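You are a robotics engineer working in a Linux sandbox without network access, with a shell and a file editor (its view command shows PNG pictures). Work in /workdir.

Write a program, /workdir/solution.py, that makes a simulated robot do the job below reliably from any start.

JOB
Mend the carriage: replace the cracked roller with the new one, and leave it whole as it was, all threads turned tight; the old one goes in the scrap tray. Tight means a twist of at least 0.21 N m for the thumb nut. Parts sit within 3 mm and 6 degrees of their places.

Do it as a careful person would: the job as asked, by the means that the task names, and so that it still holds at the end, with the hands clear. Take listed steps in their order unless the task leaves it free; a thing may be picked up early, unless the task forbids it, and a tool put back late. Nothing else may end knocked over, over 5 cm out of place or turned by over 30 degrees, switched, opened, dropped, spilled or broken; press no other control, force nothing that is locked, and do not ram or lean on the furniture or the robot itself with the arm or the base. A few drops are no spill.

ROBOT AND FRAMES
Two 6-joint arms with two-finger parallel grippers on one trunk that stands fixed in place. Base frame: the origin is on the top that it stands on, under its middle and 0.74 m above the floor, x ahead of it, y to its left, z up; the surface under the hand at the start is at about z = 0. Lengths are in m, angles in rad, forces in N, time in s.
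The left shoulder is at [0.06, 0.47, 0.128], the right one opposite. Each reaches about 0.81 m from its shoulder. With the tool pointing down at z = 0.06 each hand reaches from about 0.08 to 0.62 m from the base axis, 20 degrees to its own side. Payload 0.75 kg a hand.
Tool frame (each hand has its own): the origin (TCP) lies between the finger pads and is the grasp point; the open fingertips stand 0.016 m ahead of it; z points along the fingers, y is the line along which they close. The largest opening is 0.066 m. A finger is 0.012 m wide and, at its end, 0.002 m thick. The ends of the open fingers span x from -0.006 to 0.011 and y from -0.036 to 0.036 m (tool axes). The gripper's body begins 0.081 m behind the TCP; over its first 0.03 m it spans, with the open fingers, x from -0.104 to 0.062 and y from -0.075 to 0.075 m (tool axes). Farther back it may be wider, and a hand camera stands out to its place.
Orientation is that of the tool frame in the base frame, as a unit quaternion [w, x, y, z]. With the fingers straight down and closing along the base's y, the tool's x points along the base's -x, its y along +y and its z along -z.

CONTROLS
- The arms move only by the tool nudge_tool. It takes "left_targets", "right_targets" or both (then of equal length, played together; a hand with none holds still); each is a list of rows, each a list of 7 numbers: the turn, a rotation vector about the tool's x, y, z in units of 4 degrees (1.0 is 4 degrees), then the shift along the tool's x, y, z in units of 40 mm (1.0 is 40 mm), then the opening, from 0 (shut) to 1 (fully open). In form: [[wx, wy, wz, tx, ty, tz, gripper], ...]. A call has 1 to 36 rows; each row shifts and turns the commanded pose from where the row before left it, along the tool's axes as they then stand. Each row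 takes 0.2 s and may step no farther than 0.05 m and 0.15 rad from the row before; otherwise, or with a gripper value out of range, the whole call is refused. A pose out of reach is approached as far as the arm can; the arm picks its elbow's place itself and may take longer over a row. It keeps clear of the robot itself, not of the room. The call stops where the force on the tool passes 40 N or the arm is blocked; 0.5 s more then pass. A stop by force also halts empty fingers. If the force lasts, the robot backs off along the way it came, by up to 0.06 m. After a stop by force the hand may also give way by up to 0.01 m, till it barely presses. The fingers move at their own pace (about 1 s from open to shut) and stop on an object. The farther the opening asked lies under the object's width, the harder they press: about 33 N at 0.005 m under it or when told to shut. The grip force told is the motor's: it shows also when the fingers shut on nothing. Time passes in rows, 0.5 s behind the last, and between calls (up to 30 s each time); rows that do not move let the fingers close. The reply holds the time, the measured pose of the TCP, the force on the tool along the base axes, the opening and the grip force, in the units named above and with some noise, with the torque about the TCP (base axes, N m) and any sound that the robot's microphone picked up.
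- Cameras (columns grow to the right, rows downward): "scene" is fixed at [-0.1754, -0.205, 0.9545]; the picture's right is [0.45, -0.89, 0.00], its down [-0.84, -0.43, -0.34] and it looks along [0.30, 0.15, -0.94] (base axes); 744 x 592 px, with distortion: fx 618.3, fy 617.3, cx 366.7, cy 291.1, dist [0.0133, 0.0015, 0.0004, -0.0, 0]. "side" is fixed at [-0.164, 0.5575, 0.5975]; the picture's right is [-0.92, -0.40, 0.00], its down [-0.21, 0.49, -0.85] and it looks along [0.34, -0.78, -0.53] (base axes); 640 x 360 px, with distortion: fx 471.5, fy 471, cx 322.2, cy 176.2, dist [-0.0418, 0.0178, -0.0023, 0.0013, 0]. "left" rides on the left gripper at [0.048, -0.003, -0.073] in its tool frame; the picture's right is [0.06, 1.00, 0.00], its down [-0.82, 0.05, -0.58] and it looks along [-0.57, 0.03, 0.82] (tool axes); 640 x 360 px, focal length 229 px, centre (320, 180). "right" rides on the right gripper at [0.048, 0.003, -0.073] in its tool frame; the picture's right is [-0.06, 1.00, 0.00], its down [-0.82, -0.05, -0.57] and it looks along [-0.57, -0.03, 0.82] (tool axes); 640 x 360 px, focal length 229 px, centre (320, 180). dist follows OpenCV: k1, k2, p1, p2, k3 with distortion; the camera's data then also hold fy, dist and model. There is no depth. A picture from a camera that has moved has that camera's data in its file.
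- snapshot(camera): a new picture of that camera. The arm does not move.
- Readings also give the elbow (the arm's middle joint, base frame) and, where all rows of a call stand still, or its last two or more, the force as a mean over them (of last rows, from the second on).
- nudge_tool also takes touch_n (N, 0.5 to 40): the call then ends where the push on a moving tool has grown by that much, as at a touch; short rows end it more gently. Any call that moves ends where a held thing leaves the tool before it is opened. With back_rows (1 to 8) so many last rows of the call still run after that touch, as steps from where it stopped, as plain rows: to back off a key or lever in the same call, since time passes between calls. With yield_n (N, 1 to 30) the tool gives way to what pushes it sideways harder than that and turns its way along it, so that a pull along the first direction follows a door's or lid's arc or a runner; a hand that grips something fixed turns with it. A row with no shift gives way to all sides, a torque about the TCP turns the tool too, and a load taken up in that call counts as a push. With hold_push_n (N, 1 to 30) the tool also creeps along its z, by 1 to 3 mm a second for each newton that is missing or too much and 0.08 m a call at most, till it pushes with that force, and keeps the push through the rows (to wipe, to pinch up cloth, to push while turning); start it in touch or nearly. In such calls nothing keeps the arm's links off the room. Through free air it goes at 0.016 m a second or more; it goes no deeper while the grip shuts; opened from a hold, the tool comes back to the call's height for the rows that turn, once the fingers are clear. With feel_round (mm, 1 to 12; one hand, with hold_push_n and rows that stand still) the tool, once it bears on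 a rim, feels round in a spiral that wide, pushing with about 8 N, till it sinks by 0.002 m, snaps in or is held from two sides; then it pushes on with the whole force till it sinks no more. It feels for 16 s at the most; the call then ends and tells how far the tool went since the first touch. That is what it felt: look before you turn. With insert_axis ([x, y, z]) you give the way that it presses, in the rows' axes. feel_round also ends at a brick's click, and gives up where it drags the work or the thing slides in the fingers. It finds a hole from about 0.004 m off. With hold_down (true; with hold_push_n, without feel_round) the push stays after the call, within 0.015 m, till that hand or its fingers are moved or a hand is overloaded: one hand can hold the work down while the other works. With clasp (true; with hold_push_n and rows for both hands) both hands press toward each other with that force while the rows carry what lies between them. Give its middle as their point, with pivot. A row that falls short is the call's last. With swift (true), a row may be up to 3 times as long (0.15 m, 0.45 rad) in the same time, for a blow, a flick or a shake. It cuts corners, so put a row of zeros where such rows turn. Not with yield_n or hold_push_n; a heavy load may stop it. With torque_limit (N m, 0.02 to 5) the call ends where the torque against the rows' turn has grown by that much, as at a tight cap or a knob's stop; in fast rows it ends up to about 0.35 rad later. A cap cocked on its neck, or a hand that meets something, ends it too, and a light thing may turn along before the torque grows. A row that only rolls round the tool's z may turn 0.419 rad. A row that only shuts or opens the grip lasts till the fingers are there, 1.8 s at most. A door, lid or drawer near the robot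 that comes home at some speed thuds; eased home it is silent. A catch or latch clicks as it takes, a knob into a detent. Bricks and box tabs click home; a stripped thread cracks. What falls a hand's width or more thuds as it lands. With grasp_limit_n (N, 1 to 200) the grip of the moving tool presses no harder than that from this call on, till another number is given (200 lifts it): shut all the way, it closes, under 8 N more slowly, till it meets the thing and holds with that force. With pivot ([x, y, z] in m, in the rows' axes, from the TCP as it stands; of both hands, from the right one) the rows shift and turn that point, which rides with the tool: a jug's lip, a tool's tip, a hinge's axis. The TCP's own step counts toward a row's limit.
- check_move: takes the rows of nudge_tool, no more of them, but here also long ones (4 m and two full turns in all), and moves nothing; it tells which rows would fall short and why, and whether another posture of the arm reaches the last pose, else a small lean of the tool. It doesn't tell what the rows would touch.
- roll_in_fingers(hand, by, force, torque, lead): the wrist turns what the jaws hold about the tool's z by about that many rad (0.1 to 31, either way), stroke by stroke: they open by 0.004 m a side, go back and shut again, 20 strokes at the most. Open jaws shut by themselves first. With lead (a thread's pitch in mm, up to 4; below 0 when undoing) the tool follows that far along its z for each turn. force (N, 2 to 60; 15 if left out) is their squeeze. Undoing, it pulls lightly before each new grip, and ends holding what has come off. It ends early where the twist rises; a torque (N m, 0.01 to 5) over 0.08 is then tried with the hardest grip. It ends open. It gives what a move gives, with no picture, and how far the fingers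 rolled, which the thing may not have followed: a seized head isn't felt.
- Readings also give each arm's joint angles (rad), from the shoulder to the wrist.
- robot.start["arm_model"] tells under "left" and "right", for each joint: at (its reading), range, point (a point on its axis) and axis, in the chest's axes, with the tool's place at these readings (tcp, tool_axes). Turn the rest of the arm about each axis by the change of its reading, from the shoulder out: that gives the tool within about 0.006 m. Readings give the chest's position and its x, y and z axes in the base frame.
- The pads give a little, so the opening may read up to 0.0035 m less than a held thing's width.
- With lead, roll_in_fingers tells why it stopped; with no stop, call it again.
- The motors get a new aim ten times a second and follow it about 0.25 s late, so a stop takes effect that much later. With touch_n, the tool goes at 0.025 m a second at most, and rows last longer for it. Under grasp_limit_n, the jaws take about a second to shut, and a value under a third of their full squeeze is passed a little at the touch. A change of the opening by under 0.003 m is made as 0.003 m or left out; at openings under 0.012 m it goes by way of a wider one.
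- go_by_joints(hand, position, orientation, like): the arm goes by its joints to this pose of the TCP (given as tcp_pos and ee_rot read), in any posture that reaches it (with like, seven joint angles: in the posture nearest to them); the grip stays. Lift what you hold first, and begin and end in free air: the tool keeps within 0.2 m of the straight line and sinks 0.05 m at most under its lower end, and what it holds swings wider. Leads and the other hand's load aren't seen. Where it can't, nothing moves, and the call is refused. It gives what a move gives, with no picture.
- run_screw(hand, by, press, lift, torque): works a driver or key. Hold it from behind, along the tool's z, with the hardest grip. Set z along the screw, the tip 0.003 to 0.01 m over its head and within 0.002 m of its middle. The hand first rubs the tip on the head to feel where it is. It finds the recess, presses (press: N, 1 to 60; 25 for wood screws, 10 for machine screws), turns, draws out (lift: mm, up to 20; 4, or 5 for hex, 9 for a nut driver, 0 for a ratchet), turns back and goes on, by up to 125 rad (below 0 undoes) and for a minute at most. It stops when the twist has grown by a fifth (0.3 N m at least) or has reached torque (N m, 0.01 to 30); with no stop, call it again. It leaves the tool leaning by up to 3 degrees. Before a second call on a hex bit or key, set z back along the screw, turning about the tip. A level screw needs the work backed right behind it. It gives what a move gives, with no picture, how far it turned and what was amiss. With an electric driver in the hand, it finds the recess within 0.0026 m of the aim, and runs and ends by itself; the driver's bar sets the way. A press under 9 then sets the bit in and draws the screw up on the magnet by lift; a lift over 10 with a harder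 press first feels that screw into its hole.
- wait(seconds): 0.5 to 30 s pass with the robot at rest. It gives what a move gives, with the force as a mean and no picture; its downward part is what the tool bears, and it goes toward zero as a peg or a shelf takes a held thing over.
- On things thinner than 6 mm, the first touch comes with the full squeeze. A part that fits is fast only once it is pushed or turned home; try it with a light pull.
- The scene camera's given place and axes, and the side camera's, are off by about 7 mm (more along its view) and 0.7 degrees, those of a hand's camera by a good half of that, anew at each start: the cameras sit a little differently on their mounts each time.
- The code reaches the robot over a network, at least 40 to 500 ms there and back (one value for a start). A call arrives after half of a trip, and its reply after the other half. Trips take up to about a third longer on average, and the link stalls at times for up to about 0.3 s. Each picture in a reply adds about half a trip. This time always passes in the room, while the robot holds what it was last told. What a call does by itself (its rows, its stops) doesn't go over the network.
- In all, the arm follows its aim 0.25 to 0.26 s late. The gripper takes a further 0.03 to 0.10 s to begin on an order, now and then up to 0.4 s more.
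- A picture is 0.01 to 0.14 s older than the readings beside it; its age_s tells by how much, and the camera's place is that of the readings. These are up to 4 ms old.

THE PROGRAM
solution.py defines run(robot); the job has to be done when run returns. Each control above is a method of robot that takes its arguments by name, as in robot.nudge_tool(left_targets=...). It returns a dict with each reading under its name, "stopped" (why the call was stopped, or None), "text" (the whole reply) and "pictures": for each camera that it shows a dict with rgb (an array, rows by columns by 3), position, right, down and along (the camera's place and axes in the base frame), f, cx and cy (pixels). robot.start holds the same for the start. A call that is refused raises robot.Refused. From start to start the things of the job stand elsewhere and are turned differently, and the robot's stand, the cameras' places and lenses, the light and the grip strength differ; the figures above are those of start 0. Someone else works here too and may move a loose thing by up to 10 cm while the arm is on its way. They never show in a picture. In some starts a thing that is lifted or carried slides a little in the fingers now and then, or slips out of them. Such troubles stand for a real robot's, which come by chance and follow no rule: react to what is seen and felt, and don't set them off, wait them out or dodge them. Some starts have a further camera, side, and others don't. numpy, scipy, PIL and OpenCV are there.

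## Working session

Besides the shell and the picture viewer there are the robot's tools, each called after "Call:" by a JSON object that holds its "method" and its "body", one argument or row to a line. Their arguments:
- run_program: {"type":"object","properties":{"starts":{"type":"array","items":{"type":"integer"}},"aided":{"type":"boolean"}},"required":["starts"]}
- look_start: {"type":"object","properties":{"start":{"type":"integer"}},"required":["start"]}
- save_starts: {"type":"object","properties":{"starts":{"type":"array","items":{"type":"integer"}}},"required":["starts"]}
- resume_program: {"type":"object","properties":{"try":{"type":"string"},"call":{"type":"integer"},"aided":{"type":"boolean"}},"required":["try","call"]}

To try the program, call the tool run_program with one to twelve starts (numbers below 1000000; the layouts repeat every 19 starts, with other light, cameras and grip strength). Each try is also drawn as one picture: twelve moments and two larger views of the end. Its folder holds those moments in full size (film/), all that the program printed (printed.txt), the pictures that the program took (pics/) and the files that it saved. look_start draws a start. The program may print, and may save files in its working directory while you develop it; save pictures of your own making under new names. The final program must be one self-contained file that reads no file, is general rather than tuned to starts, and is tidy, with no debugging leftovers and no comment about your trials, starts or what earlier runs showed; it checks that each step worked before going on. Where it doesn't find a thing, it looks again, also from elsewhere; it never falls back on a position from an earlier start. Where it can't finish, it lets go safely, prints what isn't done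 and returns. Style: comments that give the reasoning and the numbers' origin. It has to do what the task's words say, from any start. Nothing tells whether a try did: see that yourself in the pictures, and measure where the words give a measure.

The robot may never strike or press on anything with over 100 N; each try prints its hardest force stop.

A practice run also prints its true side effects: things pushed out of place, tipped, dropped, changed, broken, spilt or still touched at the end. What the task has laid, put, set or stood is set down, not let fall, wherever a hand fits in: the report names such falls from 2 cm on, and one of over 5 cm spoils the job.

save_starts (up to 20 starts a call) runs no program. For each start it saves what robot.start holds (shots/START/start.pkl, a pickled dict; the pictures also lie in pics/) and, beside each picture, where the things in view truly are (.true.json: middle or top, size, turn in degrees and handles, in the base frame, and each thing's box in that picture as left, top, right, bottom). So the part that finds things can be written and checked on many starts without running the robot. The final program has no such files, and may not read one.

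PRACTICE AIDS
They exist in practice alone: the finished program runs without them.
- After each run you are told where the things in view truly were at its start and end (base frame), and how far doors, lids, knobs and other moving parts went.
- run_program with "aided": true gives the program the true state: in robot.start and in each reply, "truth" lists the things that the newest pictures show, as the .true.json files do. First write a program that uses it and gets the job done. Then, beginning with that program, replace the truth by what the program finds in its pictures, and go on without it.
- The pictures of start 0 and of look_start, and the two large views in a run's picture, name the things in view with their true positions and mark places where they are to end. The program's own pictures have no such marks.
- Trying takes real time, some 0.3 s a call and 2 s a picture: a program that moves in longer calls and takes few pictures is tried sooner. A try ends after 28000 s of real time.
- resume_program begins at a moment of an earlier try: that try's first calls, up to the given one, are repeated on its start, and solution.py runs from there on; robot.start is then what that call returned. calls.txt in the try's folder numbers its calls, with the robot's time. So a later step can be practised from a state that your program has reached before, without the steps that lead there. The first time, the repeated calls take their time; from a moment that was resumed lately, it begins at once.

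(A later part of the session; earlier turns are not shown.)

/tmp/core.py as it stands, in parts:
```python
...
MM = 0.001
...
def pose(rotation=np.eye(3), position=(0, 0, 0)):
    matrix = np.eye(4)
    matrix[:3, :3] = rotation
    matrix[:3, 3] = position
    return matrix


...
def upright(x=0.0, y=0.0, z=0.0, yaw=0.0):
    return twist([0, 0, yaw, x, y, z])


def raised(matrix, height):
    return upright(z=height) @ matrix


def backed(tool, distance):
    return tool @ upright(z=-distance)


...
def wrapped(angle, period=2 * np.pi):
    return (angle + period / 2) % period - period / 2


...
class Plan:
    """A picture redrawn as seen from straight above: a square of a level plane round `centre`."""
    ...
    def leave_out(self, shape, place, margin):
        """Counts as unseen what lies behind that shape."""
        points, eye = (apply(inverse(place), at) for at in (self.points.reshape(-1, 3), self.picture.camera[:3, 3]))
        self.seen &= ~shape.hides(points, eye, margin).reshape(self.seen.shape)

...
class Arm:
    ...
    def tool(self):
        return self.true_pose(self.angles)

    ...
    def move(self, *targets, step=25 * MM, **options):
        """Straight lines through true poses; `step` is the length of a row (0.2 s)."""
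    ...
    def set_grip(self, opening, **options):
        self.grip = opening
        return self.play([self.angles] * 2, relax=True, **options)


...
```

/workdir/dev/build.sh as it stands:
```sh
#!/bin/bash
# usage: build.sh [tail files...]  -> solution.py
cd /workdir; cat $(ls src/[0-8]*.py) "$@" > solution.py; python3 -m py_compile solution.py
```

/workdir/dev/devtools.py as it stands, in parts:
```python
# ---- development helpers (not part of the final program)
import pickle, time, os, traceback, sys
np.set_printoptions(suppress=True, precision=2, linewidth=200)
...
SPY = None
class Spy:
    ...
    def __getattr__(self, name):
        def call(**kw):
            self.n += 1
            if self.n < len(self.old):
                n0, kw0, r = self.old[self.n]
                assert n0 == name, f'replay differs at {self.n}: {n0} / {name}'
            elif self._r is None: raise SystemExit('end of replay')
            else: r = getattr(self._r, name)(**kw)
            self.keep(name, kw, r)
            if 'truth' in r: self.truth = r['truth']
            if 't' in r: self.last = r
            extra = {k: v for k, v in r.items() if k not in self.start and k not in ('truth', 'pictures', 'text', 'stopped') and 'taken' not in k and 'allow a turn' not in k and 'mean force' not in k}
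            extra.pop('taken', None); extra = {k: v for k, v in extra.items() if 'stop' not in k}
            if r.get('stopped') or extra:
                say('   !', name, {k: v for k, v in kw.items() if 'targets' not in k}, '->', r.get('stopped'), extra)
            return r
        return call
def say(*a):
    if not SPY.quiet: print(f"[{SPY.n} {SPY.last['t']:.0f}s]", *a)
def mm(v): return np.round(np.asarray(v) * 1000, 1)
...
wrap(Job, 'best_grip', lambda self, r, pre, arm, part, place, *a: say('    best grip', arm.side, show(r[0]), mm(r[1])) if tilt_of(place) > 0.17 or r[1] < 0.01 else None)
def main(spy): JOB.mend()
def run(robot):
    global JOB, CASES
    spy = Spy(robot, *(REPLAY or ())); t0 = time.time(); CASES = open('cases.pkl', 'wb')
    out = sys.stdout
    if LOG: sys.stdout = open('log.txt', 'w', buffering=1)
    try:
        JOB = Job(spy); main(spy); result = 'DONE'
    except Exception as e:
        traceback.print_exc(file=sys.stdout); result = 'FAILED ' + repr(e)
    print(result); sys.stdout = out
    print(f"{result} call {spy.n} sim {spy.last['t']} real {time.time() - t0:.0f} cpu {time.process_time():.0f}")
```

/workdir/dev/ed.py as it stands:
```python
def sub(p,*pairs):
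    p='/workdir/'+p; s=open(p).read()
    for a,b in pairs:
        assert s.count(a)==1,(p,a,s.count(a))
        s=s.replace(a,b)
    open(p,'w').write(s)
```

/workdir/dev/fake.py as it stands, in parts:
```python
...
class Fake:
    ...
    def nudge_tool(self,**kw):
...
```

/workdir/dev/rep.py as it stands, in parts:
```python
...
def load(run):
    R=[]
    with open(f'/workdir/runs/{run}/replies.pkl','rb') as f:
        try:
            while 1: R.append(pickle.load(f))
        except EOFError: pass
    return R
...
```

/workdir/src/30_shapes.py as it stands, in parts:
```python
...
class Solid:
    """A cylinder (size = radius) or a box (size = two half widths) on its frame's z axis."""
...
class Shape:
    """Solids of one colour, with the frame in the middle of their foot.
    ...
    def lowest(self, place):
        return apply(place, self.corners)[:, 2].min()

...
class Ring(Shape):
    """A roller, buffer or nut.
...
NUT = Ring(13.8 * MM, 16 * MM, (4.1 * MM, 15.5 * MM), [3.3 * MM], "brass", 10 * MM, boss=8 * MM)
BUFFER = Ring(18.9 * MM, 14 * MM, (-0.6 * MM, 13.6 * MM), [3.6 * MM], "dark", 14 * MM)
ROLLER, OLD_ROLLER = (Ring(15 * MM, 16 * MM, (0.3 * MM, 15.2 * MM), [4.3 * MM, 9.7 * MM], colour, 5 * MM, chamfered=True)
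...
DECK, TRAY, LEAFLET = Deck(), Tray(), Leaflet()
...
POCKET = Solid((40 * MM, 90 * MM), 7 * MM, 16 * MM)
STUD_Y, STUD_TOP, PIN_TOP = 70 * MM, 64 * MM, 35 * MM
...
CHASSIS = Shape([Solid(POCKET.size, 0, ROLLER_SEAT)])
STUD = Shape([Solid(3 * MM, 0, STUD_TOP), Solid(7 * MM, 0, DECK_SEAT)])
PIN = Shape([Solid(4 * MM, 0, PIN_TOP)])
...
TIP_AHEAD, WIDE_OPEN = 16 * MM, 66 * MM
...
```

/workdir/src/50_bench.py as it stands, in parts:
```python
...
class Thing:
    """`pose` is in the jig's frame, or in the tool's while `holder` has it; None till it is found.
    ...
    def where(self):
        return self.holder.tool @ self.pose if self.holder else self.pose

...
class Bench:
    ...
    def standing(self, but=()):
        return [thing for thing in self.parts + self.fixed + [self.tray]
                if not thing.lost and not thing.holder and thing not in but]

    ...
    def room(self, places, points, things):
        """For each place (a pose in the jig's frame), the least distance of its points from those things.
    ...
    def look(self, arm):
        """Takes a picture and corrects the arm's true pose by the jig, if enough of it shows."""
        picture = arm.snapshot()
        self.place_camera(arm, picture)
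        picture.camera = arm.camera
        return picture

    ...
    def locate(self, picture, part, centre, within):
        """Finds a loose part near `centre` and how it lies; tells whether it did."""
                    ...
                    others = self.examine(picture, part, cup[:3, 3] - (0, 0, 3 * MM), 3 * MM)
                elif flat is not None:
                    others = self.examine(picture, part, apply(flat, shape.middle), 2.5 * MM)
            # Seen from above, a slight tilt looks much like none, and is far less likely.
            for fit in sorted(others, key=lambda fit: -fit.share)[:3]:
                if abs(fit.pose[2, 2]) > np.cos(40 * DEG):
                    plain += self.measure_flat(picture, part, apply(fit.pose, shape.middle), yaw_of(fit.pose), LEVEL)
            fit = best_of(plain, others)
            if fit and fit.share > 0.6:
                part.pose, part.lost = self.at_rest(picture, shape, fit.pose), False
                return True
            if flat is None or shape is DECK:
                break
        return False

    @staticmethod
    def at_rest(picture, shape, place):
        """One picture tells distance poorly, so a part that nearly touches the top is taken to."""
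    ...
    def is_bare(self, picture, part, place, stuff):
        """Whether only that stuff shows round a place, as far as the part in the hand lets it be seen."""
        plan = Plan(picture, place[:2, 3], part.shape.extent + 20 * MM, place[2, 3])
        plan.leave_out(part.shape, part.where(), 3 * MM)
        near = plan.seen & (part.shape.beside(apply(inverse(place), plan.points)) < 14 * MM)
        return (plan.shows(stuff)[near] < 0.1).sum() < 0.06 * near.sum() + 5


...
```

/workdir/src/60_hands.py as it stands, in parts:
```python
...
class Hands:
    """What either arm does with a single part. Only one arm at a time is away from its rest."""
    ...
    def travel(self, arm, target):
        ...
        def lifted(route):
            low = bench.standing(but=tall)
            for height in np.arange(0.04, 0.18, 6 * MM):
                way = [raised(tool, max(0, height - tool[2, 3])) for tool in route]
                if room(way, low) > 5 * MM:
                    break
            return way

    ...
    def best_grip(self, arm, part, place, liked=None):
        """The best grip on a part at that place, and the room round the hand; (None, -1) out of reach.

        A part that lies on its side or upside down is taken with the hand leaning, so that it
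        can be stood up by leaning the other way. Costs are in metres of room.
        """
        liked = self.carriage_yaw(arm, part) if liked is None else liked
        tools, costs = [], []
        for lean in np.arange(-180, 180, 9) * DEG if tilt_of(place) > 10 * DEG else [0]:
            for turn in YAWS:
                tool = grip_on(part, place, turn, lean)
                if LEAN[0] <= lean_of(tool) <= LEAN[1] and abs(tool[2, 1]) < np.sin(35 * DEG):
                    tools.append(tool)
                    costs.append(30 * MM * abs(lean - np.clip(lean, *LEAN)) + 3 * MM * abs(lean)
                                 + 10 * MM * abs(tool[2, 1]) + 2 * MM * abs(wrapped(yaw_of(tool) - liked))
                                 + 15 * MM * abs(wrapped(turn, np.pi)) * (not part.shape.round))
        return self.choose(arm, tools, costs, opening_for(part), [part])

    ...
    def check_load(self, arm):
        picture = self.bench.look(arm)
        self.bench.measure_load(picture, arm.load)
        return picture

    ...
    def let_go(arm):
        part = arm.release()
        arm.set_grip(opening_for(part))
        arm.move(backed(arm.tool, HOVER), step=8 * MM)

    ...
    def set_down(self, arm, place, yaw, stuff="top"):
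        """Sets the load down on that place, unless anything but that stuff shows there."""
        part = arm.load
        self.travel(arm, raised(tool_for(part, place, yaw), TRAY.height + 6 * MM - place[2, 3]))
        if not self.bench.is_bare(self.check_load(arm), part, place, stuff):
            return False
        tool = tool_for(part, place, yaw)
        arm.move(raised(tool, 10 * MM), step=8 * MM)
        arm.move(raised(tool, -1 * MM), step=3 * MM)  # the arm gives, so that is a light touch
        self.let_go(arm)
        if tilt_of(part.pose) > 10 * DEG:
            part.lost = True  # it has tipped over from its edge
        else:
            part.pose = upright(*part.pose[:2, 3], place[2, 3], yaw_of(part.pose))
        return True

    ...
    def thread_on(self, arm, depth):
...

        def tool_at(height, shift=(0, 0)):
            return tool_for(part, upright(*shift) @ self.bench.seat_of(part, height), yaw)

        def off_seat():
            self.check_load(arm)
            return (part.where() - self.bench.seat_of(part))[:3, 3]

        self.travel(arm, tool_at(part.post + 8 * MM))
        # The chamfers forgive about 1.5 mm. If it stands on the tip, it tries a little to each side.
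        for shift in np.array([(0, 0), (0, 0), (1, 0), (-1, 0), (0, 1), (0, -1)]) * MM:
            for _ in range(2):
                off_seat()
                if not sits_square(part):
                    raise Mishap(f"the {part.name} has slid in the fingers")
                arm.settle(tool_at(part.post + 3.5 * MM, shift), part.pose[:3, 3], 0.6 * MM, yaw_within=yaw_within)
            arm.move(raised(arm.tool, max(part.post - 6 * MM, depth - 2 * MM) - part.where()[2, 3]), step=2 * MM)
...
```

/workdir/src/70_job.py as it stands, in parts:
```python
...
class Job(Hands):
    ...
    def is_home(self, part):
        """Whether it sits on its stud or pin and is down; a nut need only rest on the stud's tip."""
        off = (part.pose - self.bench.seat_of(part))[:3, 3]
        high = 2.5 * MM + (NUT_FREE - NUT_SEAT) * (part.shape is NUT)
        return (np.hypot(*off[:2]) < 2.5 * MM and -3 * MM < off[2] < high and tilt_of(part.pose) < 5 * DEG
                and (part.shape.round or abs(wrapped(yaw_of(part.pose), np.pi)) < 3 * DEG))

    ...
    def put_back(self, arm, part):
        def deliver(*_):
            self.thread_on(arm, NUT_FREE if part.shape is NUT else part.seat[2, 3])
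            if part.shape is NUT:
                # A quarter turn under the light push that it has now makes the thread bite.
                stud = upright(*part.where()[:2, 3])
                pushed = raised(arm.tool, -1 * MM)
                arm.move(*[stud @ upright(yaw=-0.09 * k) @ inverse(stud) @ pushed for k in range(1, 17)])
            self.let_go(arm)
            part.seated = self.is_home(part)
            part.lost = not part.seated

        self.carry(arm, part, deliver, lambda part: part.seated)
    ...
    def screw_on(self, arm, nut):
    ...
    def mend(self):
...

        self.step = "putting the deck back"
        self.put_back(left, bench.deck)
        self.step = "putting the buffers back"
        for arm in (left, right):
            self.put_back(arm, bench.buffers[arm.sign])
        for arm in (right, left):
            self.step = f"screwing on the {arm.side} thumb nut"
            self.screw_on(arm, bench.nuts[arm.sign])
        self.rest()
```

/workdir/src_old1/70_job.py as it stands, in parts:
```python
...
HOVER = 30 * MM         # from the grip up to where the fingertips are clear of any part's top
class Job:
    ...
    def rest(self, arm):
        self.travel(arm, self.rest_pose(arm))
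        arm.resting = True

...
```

```bash
cd /workdir; grep -a -h "cpu" runs/010_start*/printed.txt; python3 - <<'EOF'
import sys; sys.path.insert(0,'dev')
from ed import sub
sub('src/30_shapes.py',
('BUFFER = Ring(18.9 * MM, 14 * MM, (-0.6 * MM, 13.6 * MM), [3.6 * MM], "dark", 14 * MM)',
 'BUFFER = Ring(18.9 * MM, 14 * MM, (-0.6 * MM, 13.6 * MM), [], "dark", 14 * MM)  # its hole is black on black'),
('''STUD = Shape(''','''AIRSPACE = Shape([Solid(POCKET.size, 0, STUD_TOP)])  # a hand on its way keeps out of this
STUD = Shape('''))
sub('src/50_bench.py',
('''            if fit and fit.share > 0.6:
                part.pose, part.lost = self.at_rest(picture, shape, fit.pose), False
                return True
''','''            if fit and fit.share > 0.6:
                place = self.at_rest(picture, shape, fit.pose)
                if shape is DECK and place[:3, 0] @ part.pose[:3, 0] < 0:  # its two ends look alike
                    place = place @ upright(yaw=np.pi)
                part.pose, part.lost = place, False
                return True
'''),
('''        """Whether only that stuff shows round a place, as far as the part in the hand lets it be seen."""
        plan = Plan(picture, place[:2, 3], part.shape.extent + 20 * MM, place[2, 3])
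        plan.leave_out(part.shape, part.where(), 3 * MM)
''','''        """Whether only that stuff shows round a place, as far as the known parts let it be seen."""
        plan = Plan(picture, place[:2, 3], part.shape.extent + 20 * MM, place[2, 3])
        for other in self.parts:
            if not other.lost:
                plan.leave_out(other.shape, other.where(), 3 * MM)
'''))
sub('src/60_hands.py',
('''            low = bench.standing(but=tall)
            for height in np.arange(0.04, 0.18, 6 * MM):
                way = [raised(tool, max(0, height - tool[2, 3])) for tool in route]
                if room(way, low) > 5 * MM:
                    break
''','''            """The arm may hang up to 6 mm lower than it is asked to."""
            low = bench.standing(but=tall) + [Thing("carriage", AIRSPACE, upright())]
            for height in np.arange(min(max(start[2, 3], target[2, 3]), 0.12), 0.18, 4 * MM):
                way = [raised(tool, max(0, height - tool[2, 3])) for tool in route]
                if room(way, low) > 9 * MM:
                    break
'''),
('15 * MM * abs(wrapped(turn, np.pi)) * (not part.shape.round))','15 * MM * abs(turn) * (not part.shape.round))'),
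('TRAY.height + 6 * MM - place[2, 3]','TRAY.height + 10 * MM - place[2, 3]'),
('tool_at(part.post + 8 * MM))','tool_at(part.post + 11 * MM))'),
('''step=3 * MM)
            self.check_load(arm)
''','''step=3 * MM)
'''))
sub('src/70_job.py',
('''            self.let_go(arm)
            part.seated = self.is_home(part)
            part.lost = not part.seated
''','''            self.let_go(arm)
            self.bench.locate(self.bench.look(arm), part, part.seat[:2, 3], 0.03)
            part.seated = not part.lost and self.is_home(part)
'''))
EOF
grep -n "lost" src/*.py | head -50
```

```text
DONE call 520 sim 1032.0 real 1847 cpu 27
DONE call 482 sim 819.1 real 1585 cpu 29
DONE call 520 sim 890.7 real 1636 cpu 26
DONE call 468 sim 914.5 real 1698 cpu 27
DONE call 536 sim 964.4 real 1761 cpu 26
DONE call 577 sim 1127.4 real 2057 cpu 33
src/40_arm.py:38:        self.take_reply(robot.start, lost_aim=True)
src/40_arm.py:113:    def take_reply(self, reply, lost_aim=False):
src/40_arm.py:114:        """lost_aim: the call stopped or steered by itself, and the command is now about here."""
src/40_arm.py:121:        if lost_aim:
src/40_arm.py:129:            part.lost = True
src/40_arm.py:178:        change = self.take_reply(reply, lost_aim=steered)
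src/40_arm.py:222:        change = self.take_reply(reply, lost_aim=bool(reply["stopped"]))
src/50_bench.py:16:    `lost` says that the thing is no longer where its pose has it.
src/50_bench.py:22:        self.lost = self.pose is None
src/50_bench.py:55:                if not thing.lost and not thing.holder and thing not in but]
src/50_bench.py:58:        return [thing for thing in (self.leaflet, self.mast) if not thing.lost]
src/50_bench.py:75:        self.mast.pose, self.mast.lost = base, False
src/50_bench.py:77:            foot.pose, foot.lost = base @ upright(0.06, sign * 0.47), False
src/50_bench.py:108:        self.leaflet.lost = score < 0.2
src/50_bench.py:135:            if part is not own and not part.lost:
src/50_bench.py:265:            part.pose, part.lost = (part.pose, True) if place is None else (place, False)
src/50_bench.py:266:            return not part.lost
src/50_bench.py:271:                part.pose, part.lost = fit.pose, False
src/50_bench.py:295:                part.pose, part.lost = place, False
src/50_bench.py:316:            if not other.lost:
src/60_hands.py:162:        thing.lost = True
src/60_hands.py:191:                part.lost = True
src/60_hands.py:215:            part.lost, part.seated = True, False
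src/60_hands.py:252:            part.lost = True  # it has tipped over from its edge
src/70_job.py:34:            thing.lost = thing.pose is None
src/70_job.py:54:        """With the deck off all four rollers show; the worn one has lost its orange."""
src/70_job.py:79:                if part.lost:
src/70_job.py:127:                if tray.lost:
src/70_job.py:134:                tray.lost = True
src/70_job.py:138:            return not tray.lost and TRAY.beside(apply(inverse(tray.pose), part.middle())) < -20 * MM
src/70_job.py:152:            part.seated = not part.lost and self.is_home(part)
src/70_job.py:204:                if nut.lost:
src/70_job.py:257:        if bench.tray.lost:
src/70_job.py:264:        if new.lost:
```

```bash
cd /workdir; python3 - <<'EOF'
import sys; sys.path.insert(0,'dev')
from ed import sub
sub('src/50_bench.py',
('''            if flat is None or shape is DECK:
                break
        return False
''','''            if flat is None or shape is DECK:
                break
        part.lost = True
        return False
'''))
sub('src/60_hands.py',
('''0.12):
                part.lost = True
                raise''','''0.12):
                raise'''))
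sub('src/70_job.py',
('''            self.bench.locate(self.bench.look(arm), part, part.seat[:2, 3], 0.03)
            part.seated = not part.lost and self.is_home(part)
''','''            part.seated = self.bench.locate(self.bench.look(arm), part, part.seat[:2, 3], 0.03) and self.is_home(part)
'''))
EOF
ls runs; for r in runs/007*; do echo == $r; grep -a -i "slip\|left the\|   !" $r/log.txt $r/printed.txt 2>/dev/null | grep -av "twist\|torque" | cut -c1-250 | head -6; done
```

```text
002_start0
003_start0
004_start1
004_start14
004_start3
004_start5
005_start0
006_start0
006_start3
006_start5
007_start0
007_start14
007_start3
007_start7
008_start0
008_start5
009_start0
009_start15
009_start16
009_start4
009_start5
009_start7
010_start0
010_start15
010_start16
010_start4
010_start5
010_start7
== runs/007_start0
runs/007_start0/printed.txt:[3 9s]    ! snapshot {'camera': 'scene'} -> None {'taken': ''}
runs/007_start0/printed.txt:[5 23s]    ! snapshot {'camera': 'right'} -> None {'taken': ''}
runs/007_start0/printed.txt:[7 30s]    ! snapshot {'camera': 'right'} -> None {'taken': ''}
runs/007_start0/printed.txt:[9 36s]    ! snapshot {'camera': 'right'} -> None {'taken': ''}
runs/007_start0/printed.txt:[63 160s]    ! snapshot {'camera': 'right'} -> None {'taken': ''}
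runs/007_start0/printed.txt:[71 171s]    ! snapshot {'camera': 'right'} -> None {'taken': ''}
== runs/007_start14
runs/007_start14/printed.txt:[3 8s]    ! snapshot {'camera': 'scene'} -> None {'taken': ''}
runs/007_start14/printed.txt:[5 21s]    ! snapshot {'camera': 'right'} -> None {'taken': ''}
runs/007_start14/printed.txt:[7 27s]    ! snapshot {'camera': 'right'} -> None {'taken': ''}
runs/007_start14/printed.txt:[9 32s]    ! snapshot {'camera': 'right'} -> None {'taken': ''}
runs/007_start14/printed.txt:[63 144s]    ! snapshot {'camera': 'right'} -> None {'taken': ''}
runs/007_start14/printed.txt:[70 152s]    ! snapshot {'camera': 'right'} -> None {'taken': ''}
== runs/007_start3
runs/007_start3/printed.txt:[3 9s]    ! snapshot {'camera': 'scene'} -> None {'taken': ''}
runs/007_start3/printed.txt:[5 22s]    ! snapshot {'camera': 'right'} -> None {'taken': ''}
runs/007_start3/printed.txt:[7 29s]    ! snapshot {'camera': 'right'} -> None {'taken': ''}
runs/007_start3/printed.txt:[9 35s]    ! snapshot {'camera': 'right'} -> None {'taken': ''}
runs/007_start3/printed.txt:[54 146s]    ! snapshot {'camera': 'right'} -> None {'taken': ''}
runs/007_start3/printed.txt:[59 153s]    ! snapshot {'camera': 'right'} -> None {'taken': ''}
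== runs/007_start7
runs/007_start7/printed.txt:[3 9s]    ! snapshot {'camera': 'scene'} -> None {'taken': ''}
runs/007_start7/printed.txt:[5 24s]    ! snapshot {'camera': 'right'} -> None {'taken': ''}
runs/007_start7/printed.txt:[7 30s]    ! snapshot {'camera': 'right'} -> None {'taken': ''}
runs/007_start7/printed.txt:[9 36s]    ! snapshot {'camera': 'right'} -> None {'taken': ''}
runs/007_start7/printed.txt:[83 186s]    ! snapshot {'camera': 'right'} -> None {'taken': ''}
runs/007_start7/printed.txt:[92 198s]    ! snapshot {'camera': 'right'} -> None {'taken': ''}
```

```bash
cd /workdir; for r in runs/007*; do echo == $r; grep -a -i -B2 -A2 "slip\|left the\|leaves\|no longer\|fell\|thud" $r/printed.txt 2>/dev/null | cut -c1-300 | head -12; done; head -c 600 runs/007_start3/calls.txt; tail -n 5 runs/007_start3/printed.txt | cut -c1-300
```

```text
== runs/007_start0
== runs/007_start14
== runs/007_start3
[145 346s]       left thumb nut [-0.5 69.6 69.8] tilt [-0.   1.9] yaw 0.1 hand [ 0.4  0.1 18.4] [-2.  -0.2] moved [ 0.1 -1.6  0.3] n 43 0.68 true [-1. 71. 71.] tilt 0 yaw 216.0
[145 346s] SET_DOWN left [-30. 165.   0.] tilt [0. 0.] yaw -0.0 -1.5707963267948963
[146 350s]    ! nudge_tool {} -> stopped in row 7 (left hand): the held thing left the tool; the commanded pose is now the measured one {'stopped in row 7 (left hand)': 'the held thing left the tool; the commanded pose is now the measured one'}
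Traceback (most recent call last):
  File "solution.py", line 1328, in run
--
  File "solution.py", line 955, in travel
    raise Trouble(f"the {arm.side} arm was stopped on its way: {reply['stopped']}")
<run_path>.Trouble: the left arm was stopped on its way: stopped in row 7 (left hand): the held thing left the tool; the commanded pose is now the measured one
FAILED Trouble('the left arm was stopped on its way: stopped in row 7 (left hand): the held thing left the tool; the commanded pose is now the measured one') call 146 sim 349.5 real 661 cpu 15 True /workdir/runs/007_start3
== runs/007_start7
[109 226s]       right buffer [ -1.  -68.1  66.7] tilt [ 0.1 -0. ] yaw -0.1 hand [ 2.2 -0.  16.1] [-0.2 -0.3] moved [ 0.   0.4 -0.5] n 51 0.82 true [ -1. -68.  67.] tilt 0 yaw 0.0
[109 226s] SET_DOWN right [  45. -165.    0.] tilt [0. 0.] yaw -0.0 2.356194490192345
[110 231s]    ! nudge_tool {} -> stopped in row 13 (right hand): the held thing left the tool; the commanded pose is now the measured one {'stopped in row 13 (right hand)': 'the held thing left the tool; the commanded pose is now the measured one'}
Traceback (most recent call last):
  File "solution.py", line 1328, in run
--
  File "solution.py", line 955, in travel
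    raise Trouble(f"the {arm.side} arm was stopped on its way: {reply['stopped']}")
<run_path>.Trouble: the right arm was stopped on its way: stopped in row 13 (right hand): the held thing left the tool; the commanded pose is now the measured one
FAILED Trouble('the right arm was stopped on its way: stopped in row 13 (right hand): the held thing left the tool; the commanded pose is now the measured one') call 110 sim 230.6 real 432 cpu 12 True /workdir/runs/007_start7
1 4.2 s nudge_tool
2 8.9 s nudge_tool
3 9.3 s snapshot
4 22.5 s nudge_tool
5 22.9 s snapshot
6 29.0 s nudge_tool
7 29.4 s snapshot
8 34.9 s nudge_tool
9 35.2 s snapshot
10 37.0 s nudge_tool
11 38.9 s nudge_tool
12 40.2 s nudge_tool
13 42.5 s nudge_tool
14 44.1 s nudge_tool
15 47.6 s nudge_tool
16 49.1 s nudge_tool
17 52.5 s nudge_tool
18 54.1 s nudge_tool
19 57.6 s nudge_tool
20 59.1 s nudge_tool
21 62.6 s nudge_tool
22 64.1 s nudge_tool
23 67.6 s nudge_tool
24 69.1 s nudge_tool
25 72.3 s nudge_tool
26 73.8 s nudge_tool
27 77.3 s nudge_tool
28 78.8 s nudge_tool
29 82.3 s nudge_tool
30 84.0 s n    ~~~~~~~~~~~^^^^^^^^^^^^^^^^^^^^^^^^^^^^
  File "solution.py", line 955, in travel
    raise Trouble(f"the {arm.side} arm was stopped on its way: {reply['stopped']}")
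<run_path>.Trouble: the left arm was stopped on its way: stopped in row 7 (left hand): the held thing left the tool; the commanded pose is now the measured one
FAILED Trouble('the left arm was stopped on its way: stopped in row 7 (left hand): the held thing left the tool; the commanded pose is now the measured one') call 146 sim 349.5 real 661 cpu 15 True /workdir/runs/007_start3
```

```bash
cd /workdir; cat > src/05_head.py <<'EOF'
"""Mends the carriage: changes its cracked roller and puts it together again.

The thumb nuts, the buffers and the deck come off and are parked on the top. The cracked roller
goes into the scrap tray and the new one onto its pin. Then deck, buffers and nuts go back, and
the nuts are turned tight.

The arms' readings are off by millimetres and degrees, far more than a stud forgives. So all work
is done in the frame of the jig that holds the carriage: each picture of a hand camera is fitted
to the jig's edges, which gives the hand's true pose, and to the edges of the part in question.
"""

EOF
python3 - <<'EOF'
import sys; sys.path.insert(0,'dev')
from ed import sub
sub('src/70_job.py',
('''            self.screw_on(arm, bench.nuts[arm.sign])
        self.rest()
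''','''            self.screw_on(arm, bench.nuts[arm.sign])
        self.step = "taking the hand away"
        self.rest()

    def give_up(self):
        """Sets a load down, on a free place or else right below, and takes the hand away."""
        arm = self.busy

        def park():
            if arm.load:
                self.park(arm, arm)

        def lower():
            if arm.load:
                arm.move(raised(arm.tool, -arm.load.shape.lowest(arm.load.where())), step=3 * MM, touch_n=15)

        def let_go():
            arm.load = None
            arm.set_grip(WIDE_OPEN)
            arm.move(backed(arm.tool, HOVER), step=8 * MM)

        for action in (park, lower, let_go, self.rest) if arm else ():
            try:
                action()
            except (Trouble, self.robot.Refused) as trouble:
                print(trouble)
'''))
EOF
cat > src/80_run.py <<'EOF'
def run(robot):
    job = Job(robot)
    try:
        job.mend()
    except (Trouble, robot.Refused, np.linalg.LinAlgError) as trouble:
        print(f"Not done: {job.step}, and all that follows; {trouble}.")
        job.give_up()
    else:
        print("The carriage is mended, and the cracked roller lies in the scrap tray.")
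EOF
python3 - <<'EOF'
import sys; sys.path.insert(0,'dev')
from ed import sub
sub('dev/devtools.py',
('''            else: r = getattr(self._r, name)(**kw)
''','''            else: r = inject(self._r, name, kw) or getattr(self._r, name)(**kw)
'''),
('''def say(*a):''','''DROP_CHANCE = 0.0
DROPPED = set()
def inject(robot, name, kw):
    """Development only: lets the load fall on the way, to practise getting it back."""
    global RNG
    arm = JOB.busy if 'JOB' in globals() else None
    if name != 'nudge_tool' or not arm or not arm.load or not getattr(SPY, 'travelling', 0) or not DROP_CHANCE: return None
    if 'RNG' not in globals(): RNG = np.random.default_rng([int(x) for x in re.findall(r'\\d+', os.getcwd())])
    key, rows = (arm.load.name, JOB.step), kw[arm.side + '_targets']
    if key in DROPPED or len(rows) < 9 or RNG.random() > DROP_CHANCE: return None
    DROPPED.add(key); k = int(RNG.integers(1, len(rows) - 4))
    wide = min(1, (2 * arm.load.shape.radius + 0.008) / WIDE_OPEN)
    robot.nudge_tool(**{arm.side + '_targets': rows[:k] + [r[:6] + [wide] for r in rows[k:k + 2]]})
    r = dict(robot.nudge_tool(**{arm.side + '_targets': [[0] * 7] * 2})); r['stopped'] = f'INJECTED DROP of {arm.load.name} row {k}/{len(rows)}'
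    return r
def say(*a):'''),
('import pickle, time, os, traceback, sys','import pickle, time, os, traceback, sys, re'),
('''def main(spy): JOB.mend()''','''def _travel(self, arm, target, f=Hands.travel):
    SPY.travelling = 1
    try: f(self, arm, target)
    finally: SPY.travelling = 0
    off = (arm.tool - target)[:3, 3]
    if np.linalg.norm(off) > 7 * MM: say('    arrived', arm.side, 'off', mm(off))
Hands.travel = _travel
def main(spy): JOB.mend()'''),
('''        traceback.print_exc(file=sys.stdout); result = 'FAILED ' + repr(e)
''','''        traceback.print_exc(file=sys.stdout); result = 'FAILED ' + repr(e) + ' in ' + JOB.step
        if isinstance(e, Trouble): JOB.give_up()
'''))
EOF
dev/build.sh dev/devtools.py; time python3 dev/fake.py 0 1 2 3 4 5 6 7 8 9 10 11 13 14 15 16 17 18 2>&1 | cut -c1-220
```

```text
0 DONE call 365 sim 696.4000000000162 real 13 cpu 13 right [ -18.6 -180.3 ]1.57 right [ -64. -225.    0.]1.57 left [-15.4 179.6]-1.5 left [-60. 225.   0.]-1.5 left [ 60.2 254. ]-3.1 right [ -86. -371.    4.]2.61 [' [-2.1
1 DONE call 358 sim 671.7000000000119 real 15 cpu 28 right [ -26.6 -178.8 ]1.57 right [ -72.  -223.4 ]1.57 left [-23.4 181.2]-1.5 left [ 22.  225.8]-1.5 left [-113.4  182.  ]0.00 right [ 103. -305.    4.]0.52 [' [-2.08  
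2 DONE call 362 sim 677.5000000000131 real 14 cpu 42 right [  -4.5 -176.5 ]1.57 right [ -35.1 -236.2 ]1.04 left [-16.4 183.7]-1.5 left [-76.7 154.2]-1.8 left [ 59.1 243. ]0.00 right [-125. -287.    4.]0.78 [' [-2.16  2.6
3 DONE call 366 sim 689.1000000000149 real 14 cpu 56 right [ -12.  -166.9 ]1.04 right [  47.8 -197.4 ]1.83 left [-23.9 178.2]-1.5 left [ 21.4 222.8]-1.5 left [-113.9  179.  ]0.00 right [ -71. -245.    4.]1.04 [' [-2.11  
4 DONE call 358 sim 670.9000000000118 real 14 cpu 70 right [ -16. -171.    0.]1.83 right [ -61. -216.    0.]1.57 left [-16. 174.   0.]-1.5 left [-61. 219.   0.]-1.5 left [ 59. 234.   0.]0.00 right [  70. -263.    4.]0.26
5 DONE call 383 sim 702.8000000000172 real 15 cpu 85 right [ -21.7 -183.1 ]1.57 right [  37.8 -214.2 ]1.57 left [-15.4 176.8]-1.5 left [-59.6 222.6]-1.5 left [-135.1  193.9 ]0.00 right [  70. -386.    4.]0.26 [' [-2.07  
6 DONE call 358 sim 670.1000000000118 real 13 cpu 98 right [ -37.5 -188.5 ]1.57 right [  -7.5 -248.5 ]1.57 left [-22.5 186.5]-1.5 left [ 22.5 231.5]-1.5 left [-97.5 216.5]0.00 right [-146. -113.    4.]0.52 [' [-2.01  2.7
7 DONE call 388 sim 701.7000000000164 real 14 cpu 112 right [ -14.5 -178.  ]1.57 right [ -59.5 -223.  ]1.57 left [-14.5 182. ]-1.5 left [-74.5 152. ]-1.8 left [-149.5  182.  ]0.0 right [ 133. -290.    4.]0.78 [' [-0.54  
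8 DONE call 358 sim 672.900000000012 real 14 cpu 125 right [ -26.1 -180.3 ]1.57 right [  33.7 -210.8 ]1.57 left [-22.9 179.7]-1.5 left [ 22.5 224.3]-1.5 left [-112.9  180.5 ]0.00 right [  13. -329.    4.]0.26 [' [-2.15  
9 DONE call 363 sim 681.6000000000137 real 13 cpu 139 right [  17.4 -185.7 ]2.09 right [ -87.2 -139.7 ]0.78 left [-24.5 174.7]-1.5 left [ 20.9 219.3]-1.5 left [-99.2 205.4]-0.0 right [ 109. -371.    4.]0.26 [' [-2.12  2.
10 DONE call 363 sim 681.0000000000136 real 13 cpu 152 right [ -26.5 -174.8 ]1.57 right [  18.1 -220.2 ]1.57 left [-23.4 185.2]-1.5 left [ 22.  229.8]-1.5 left [-113.4  186.  ]0.00 right [ 106. -374.    4.]2.35 [' [-2.08
11 DONE call 366 sim 688.3000000000148 real 14 cpu 166 right [ -26.  -175.8 ]1.57 right [  18.6 -221.2 ]1.57 left [-22.9 184.2]-1.5 left [ 22.5 228.8]-1.5 left [-97.6 214.9]0.00 right [ -92. -305.    4.]2.35 [' [-2.12  2
13 DONE call 362 sim 678.5000000000133 real 13 cpu 180 right [ -51. -148.    0.]1.57 right [ -81. -208.    0.]1.04 left [-21. 182.   0.]-1.5 left [ 24. 227.   0.]-1.5 left [-111.  182.    0.]0.00 right [  37. -239.    4.
14 DONE call 366 sim 692.3000000000154 real 13 cpu 193 right [  49.5 -173.  ]2.09 right [  34.5 -248.  ]2.09 left [-25.5 187. ]-1.5 left [ 19.5 232. ]-1.5 left [-100.5  202.  ]0.00 right [ -59. -206.    4.]2.61 [' [-2.07
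15 DONE call 360 sim 675.5000000000125 real 13 cpu 206 right [ -17.5 -174.4 ]1.83 right [  27.1 -219.7 ]1.57 left [-14.4 185.6]-1.5 left [-74.6 156.2]-1.0 left [-13.7 260.6]-1.5 right [-128. -227.    4.]2.87 [' [-2.03  2
16 DONE call 358 sim 677.3000000000129 real 13 cpu 220 right [ -55.9 -239.5 ]1.57 right [ -25.4 -299.2 ]1.57 left [-14.6 180.9]-1.5 left [-60.  225.5]-1.5 left [ 59.9 241.5]0.00 right [  61. -233.    4.]-2.8 [' [-2.13  2
17 DONE call 398 sim 711.7000000000186 real 14 cpu 234 right [ -47.2 -148.9 ]1.57 right [ -91.8 -194.3 ]2.09 left [-20.1 181.3]-1.5 left [ 24.5 226.7]-1.5 left [-95.3 210.7]0.00 right [ 103. -251.    4.]2.61 [' [-2.2  2.
18 DONE call 362 sim 694.1000000000158 real 14 cpu 248 right [ -19.1 -184.3 ]1.57 right [ -78.8 -153.8 ]-0.7 left [-16.  175.6]-1.5 left [-60.6 221. ]-1.5 left [-136.   176.7 ]0.00 right [  25. -317.    4.]2.87 [' [-2.13
real	4m8.161s
user	4m6.097s
sys	0m2.160s
```

```bash
cd /workdir; echo "DROP_CHANCE = 0.3" > /tmp/drop.py; dev/build.sh dev/devtools.py /tmp/drop.py; cp solution.py /tmp/sol_011.py; free -m
```

```text
               total        used        free      shared  buff/cache   available
Mem:            3984         338        3440          13         432        3646
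Swap:              0           0           0
```

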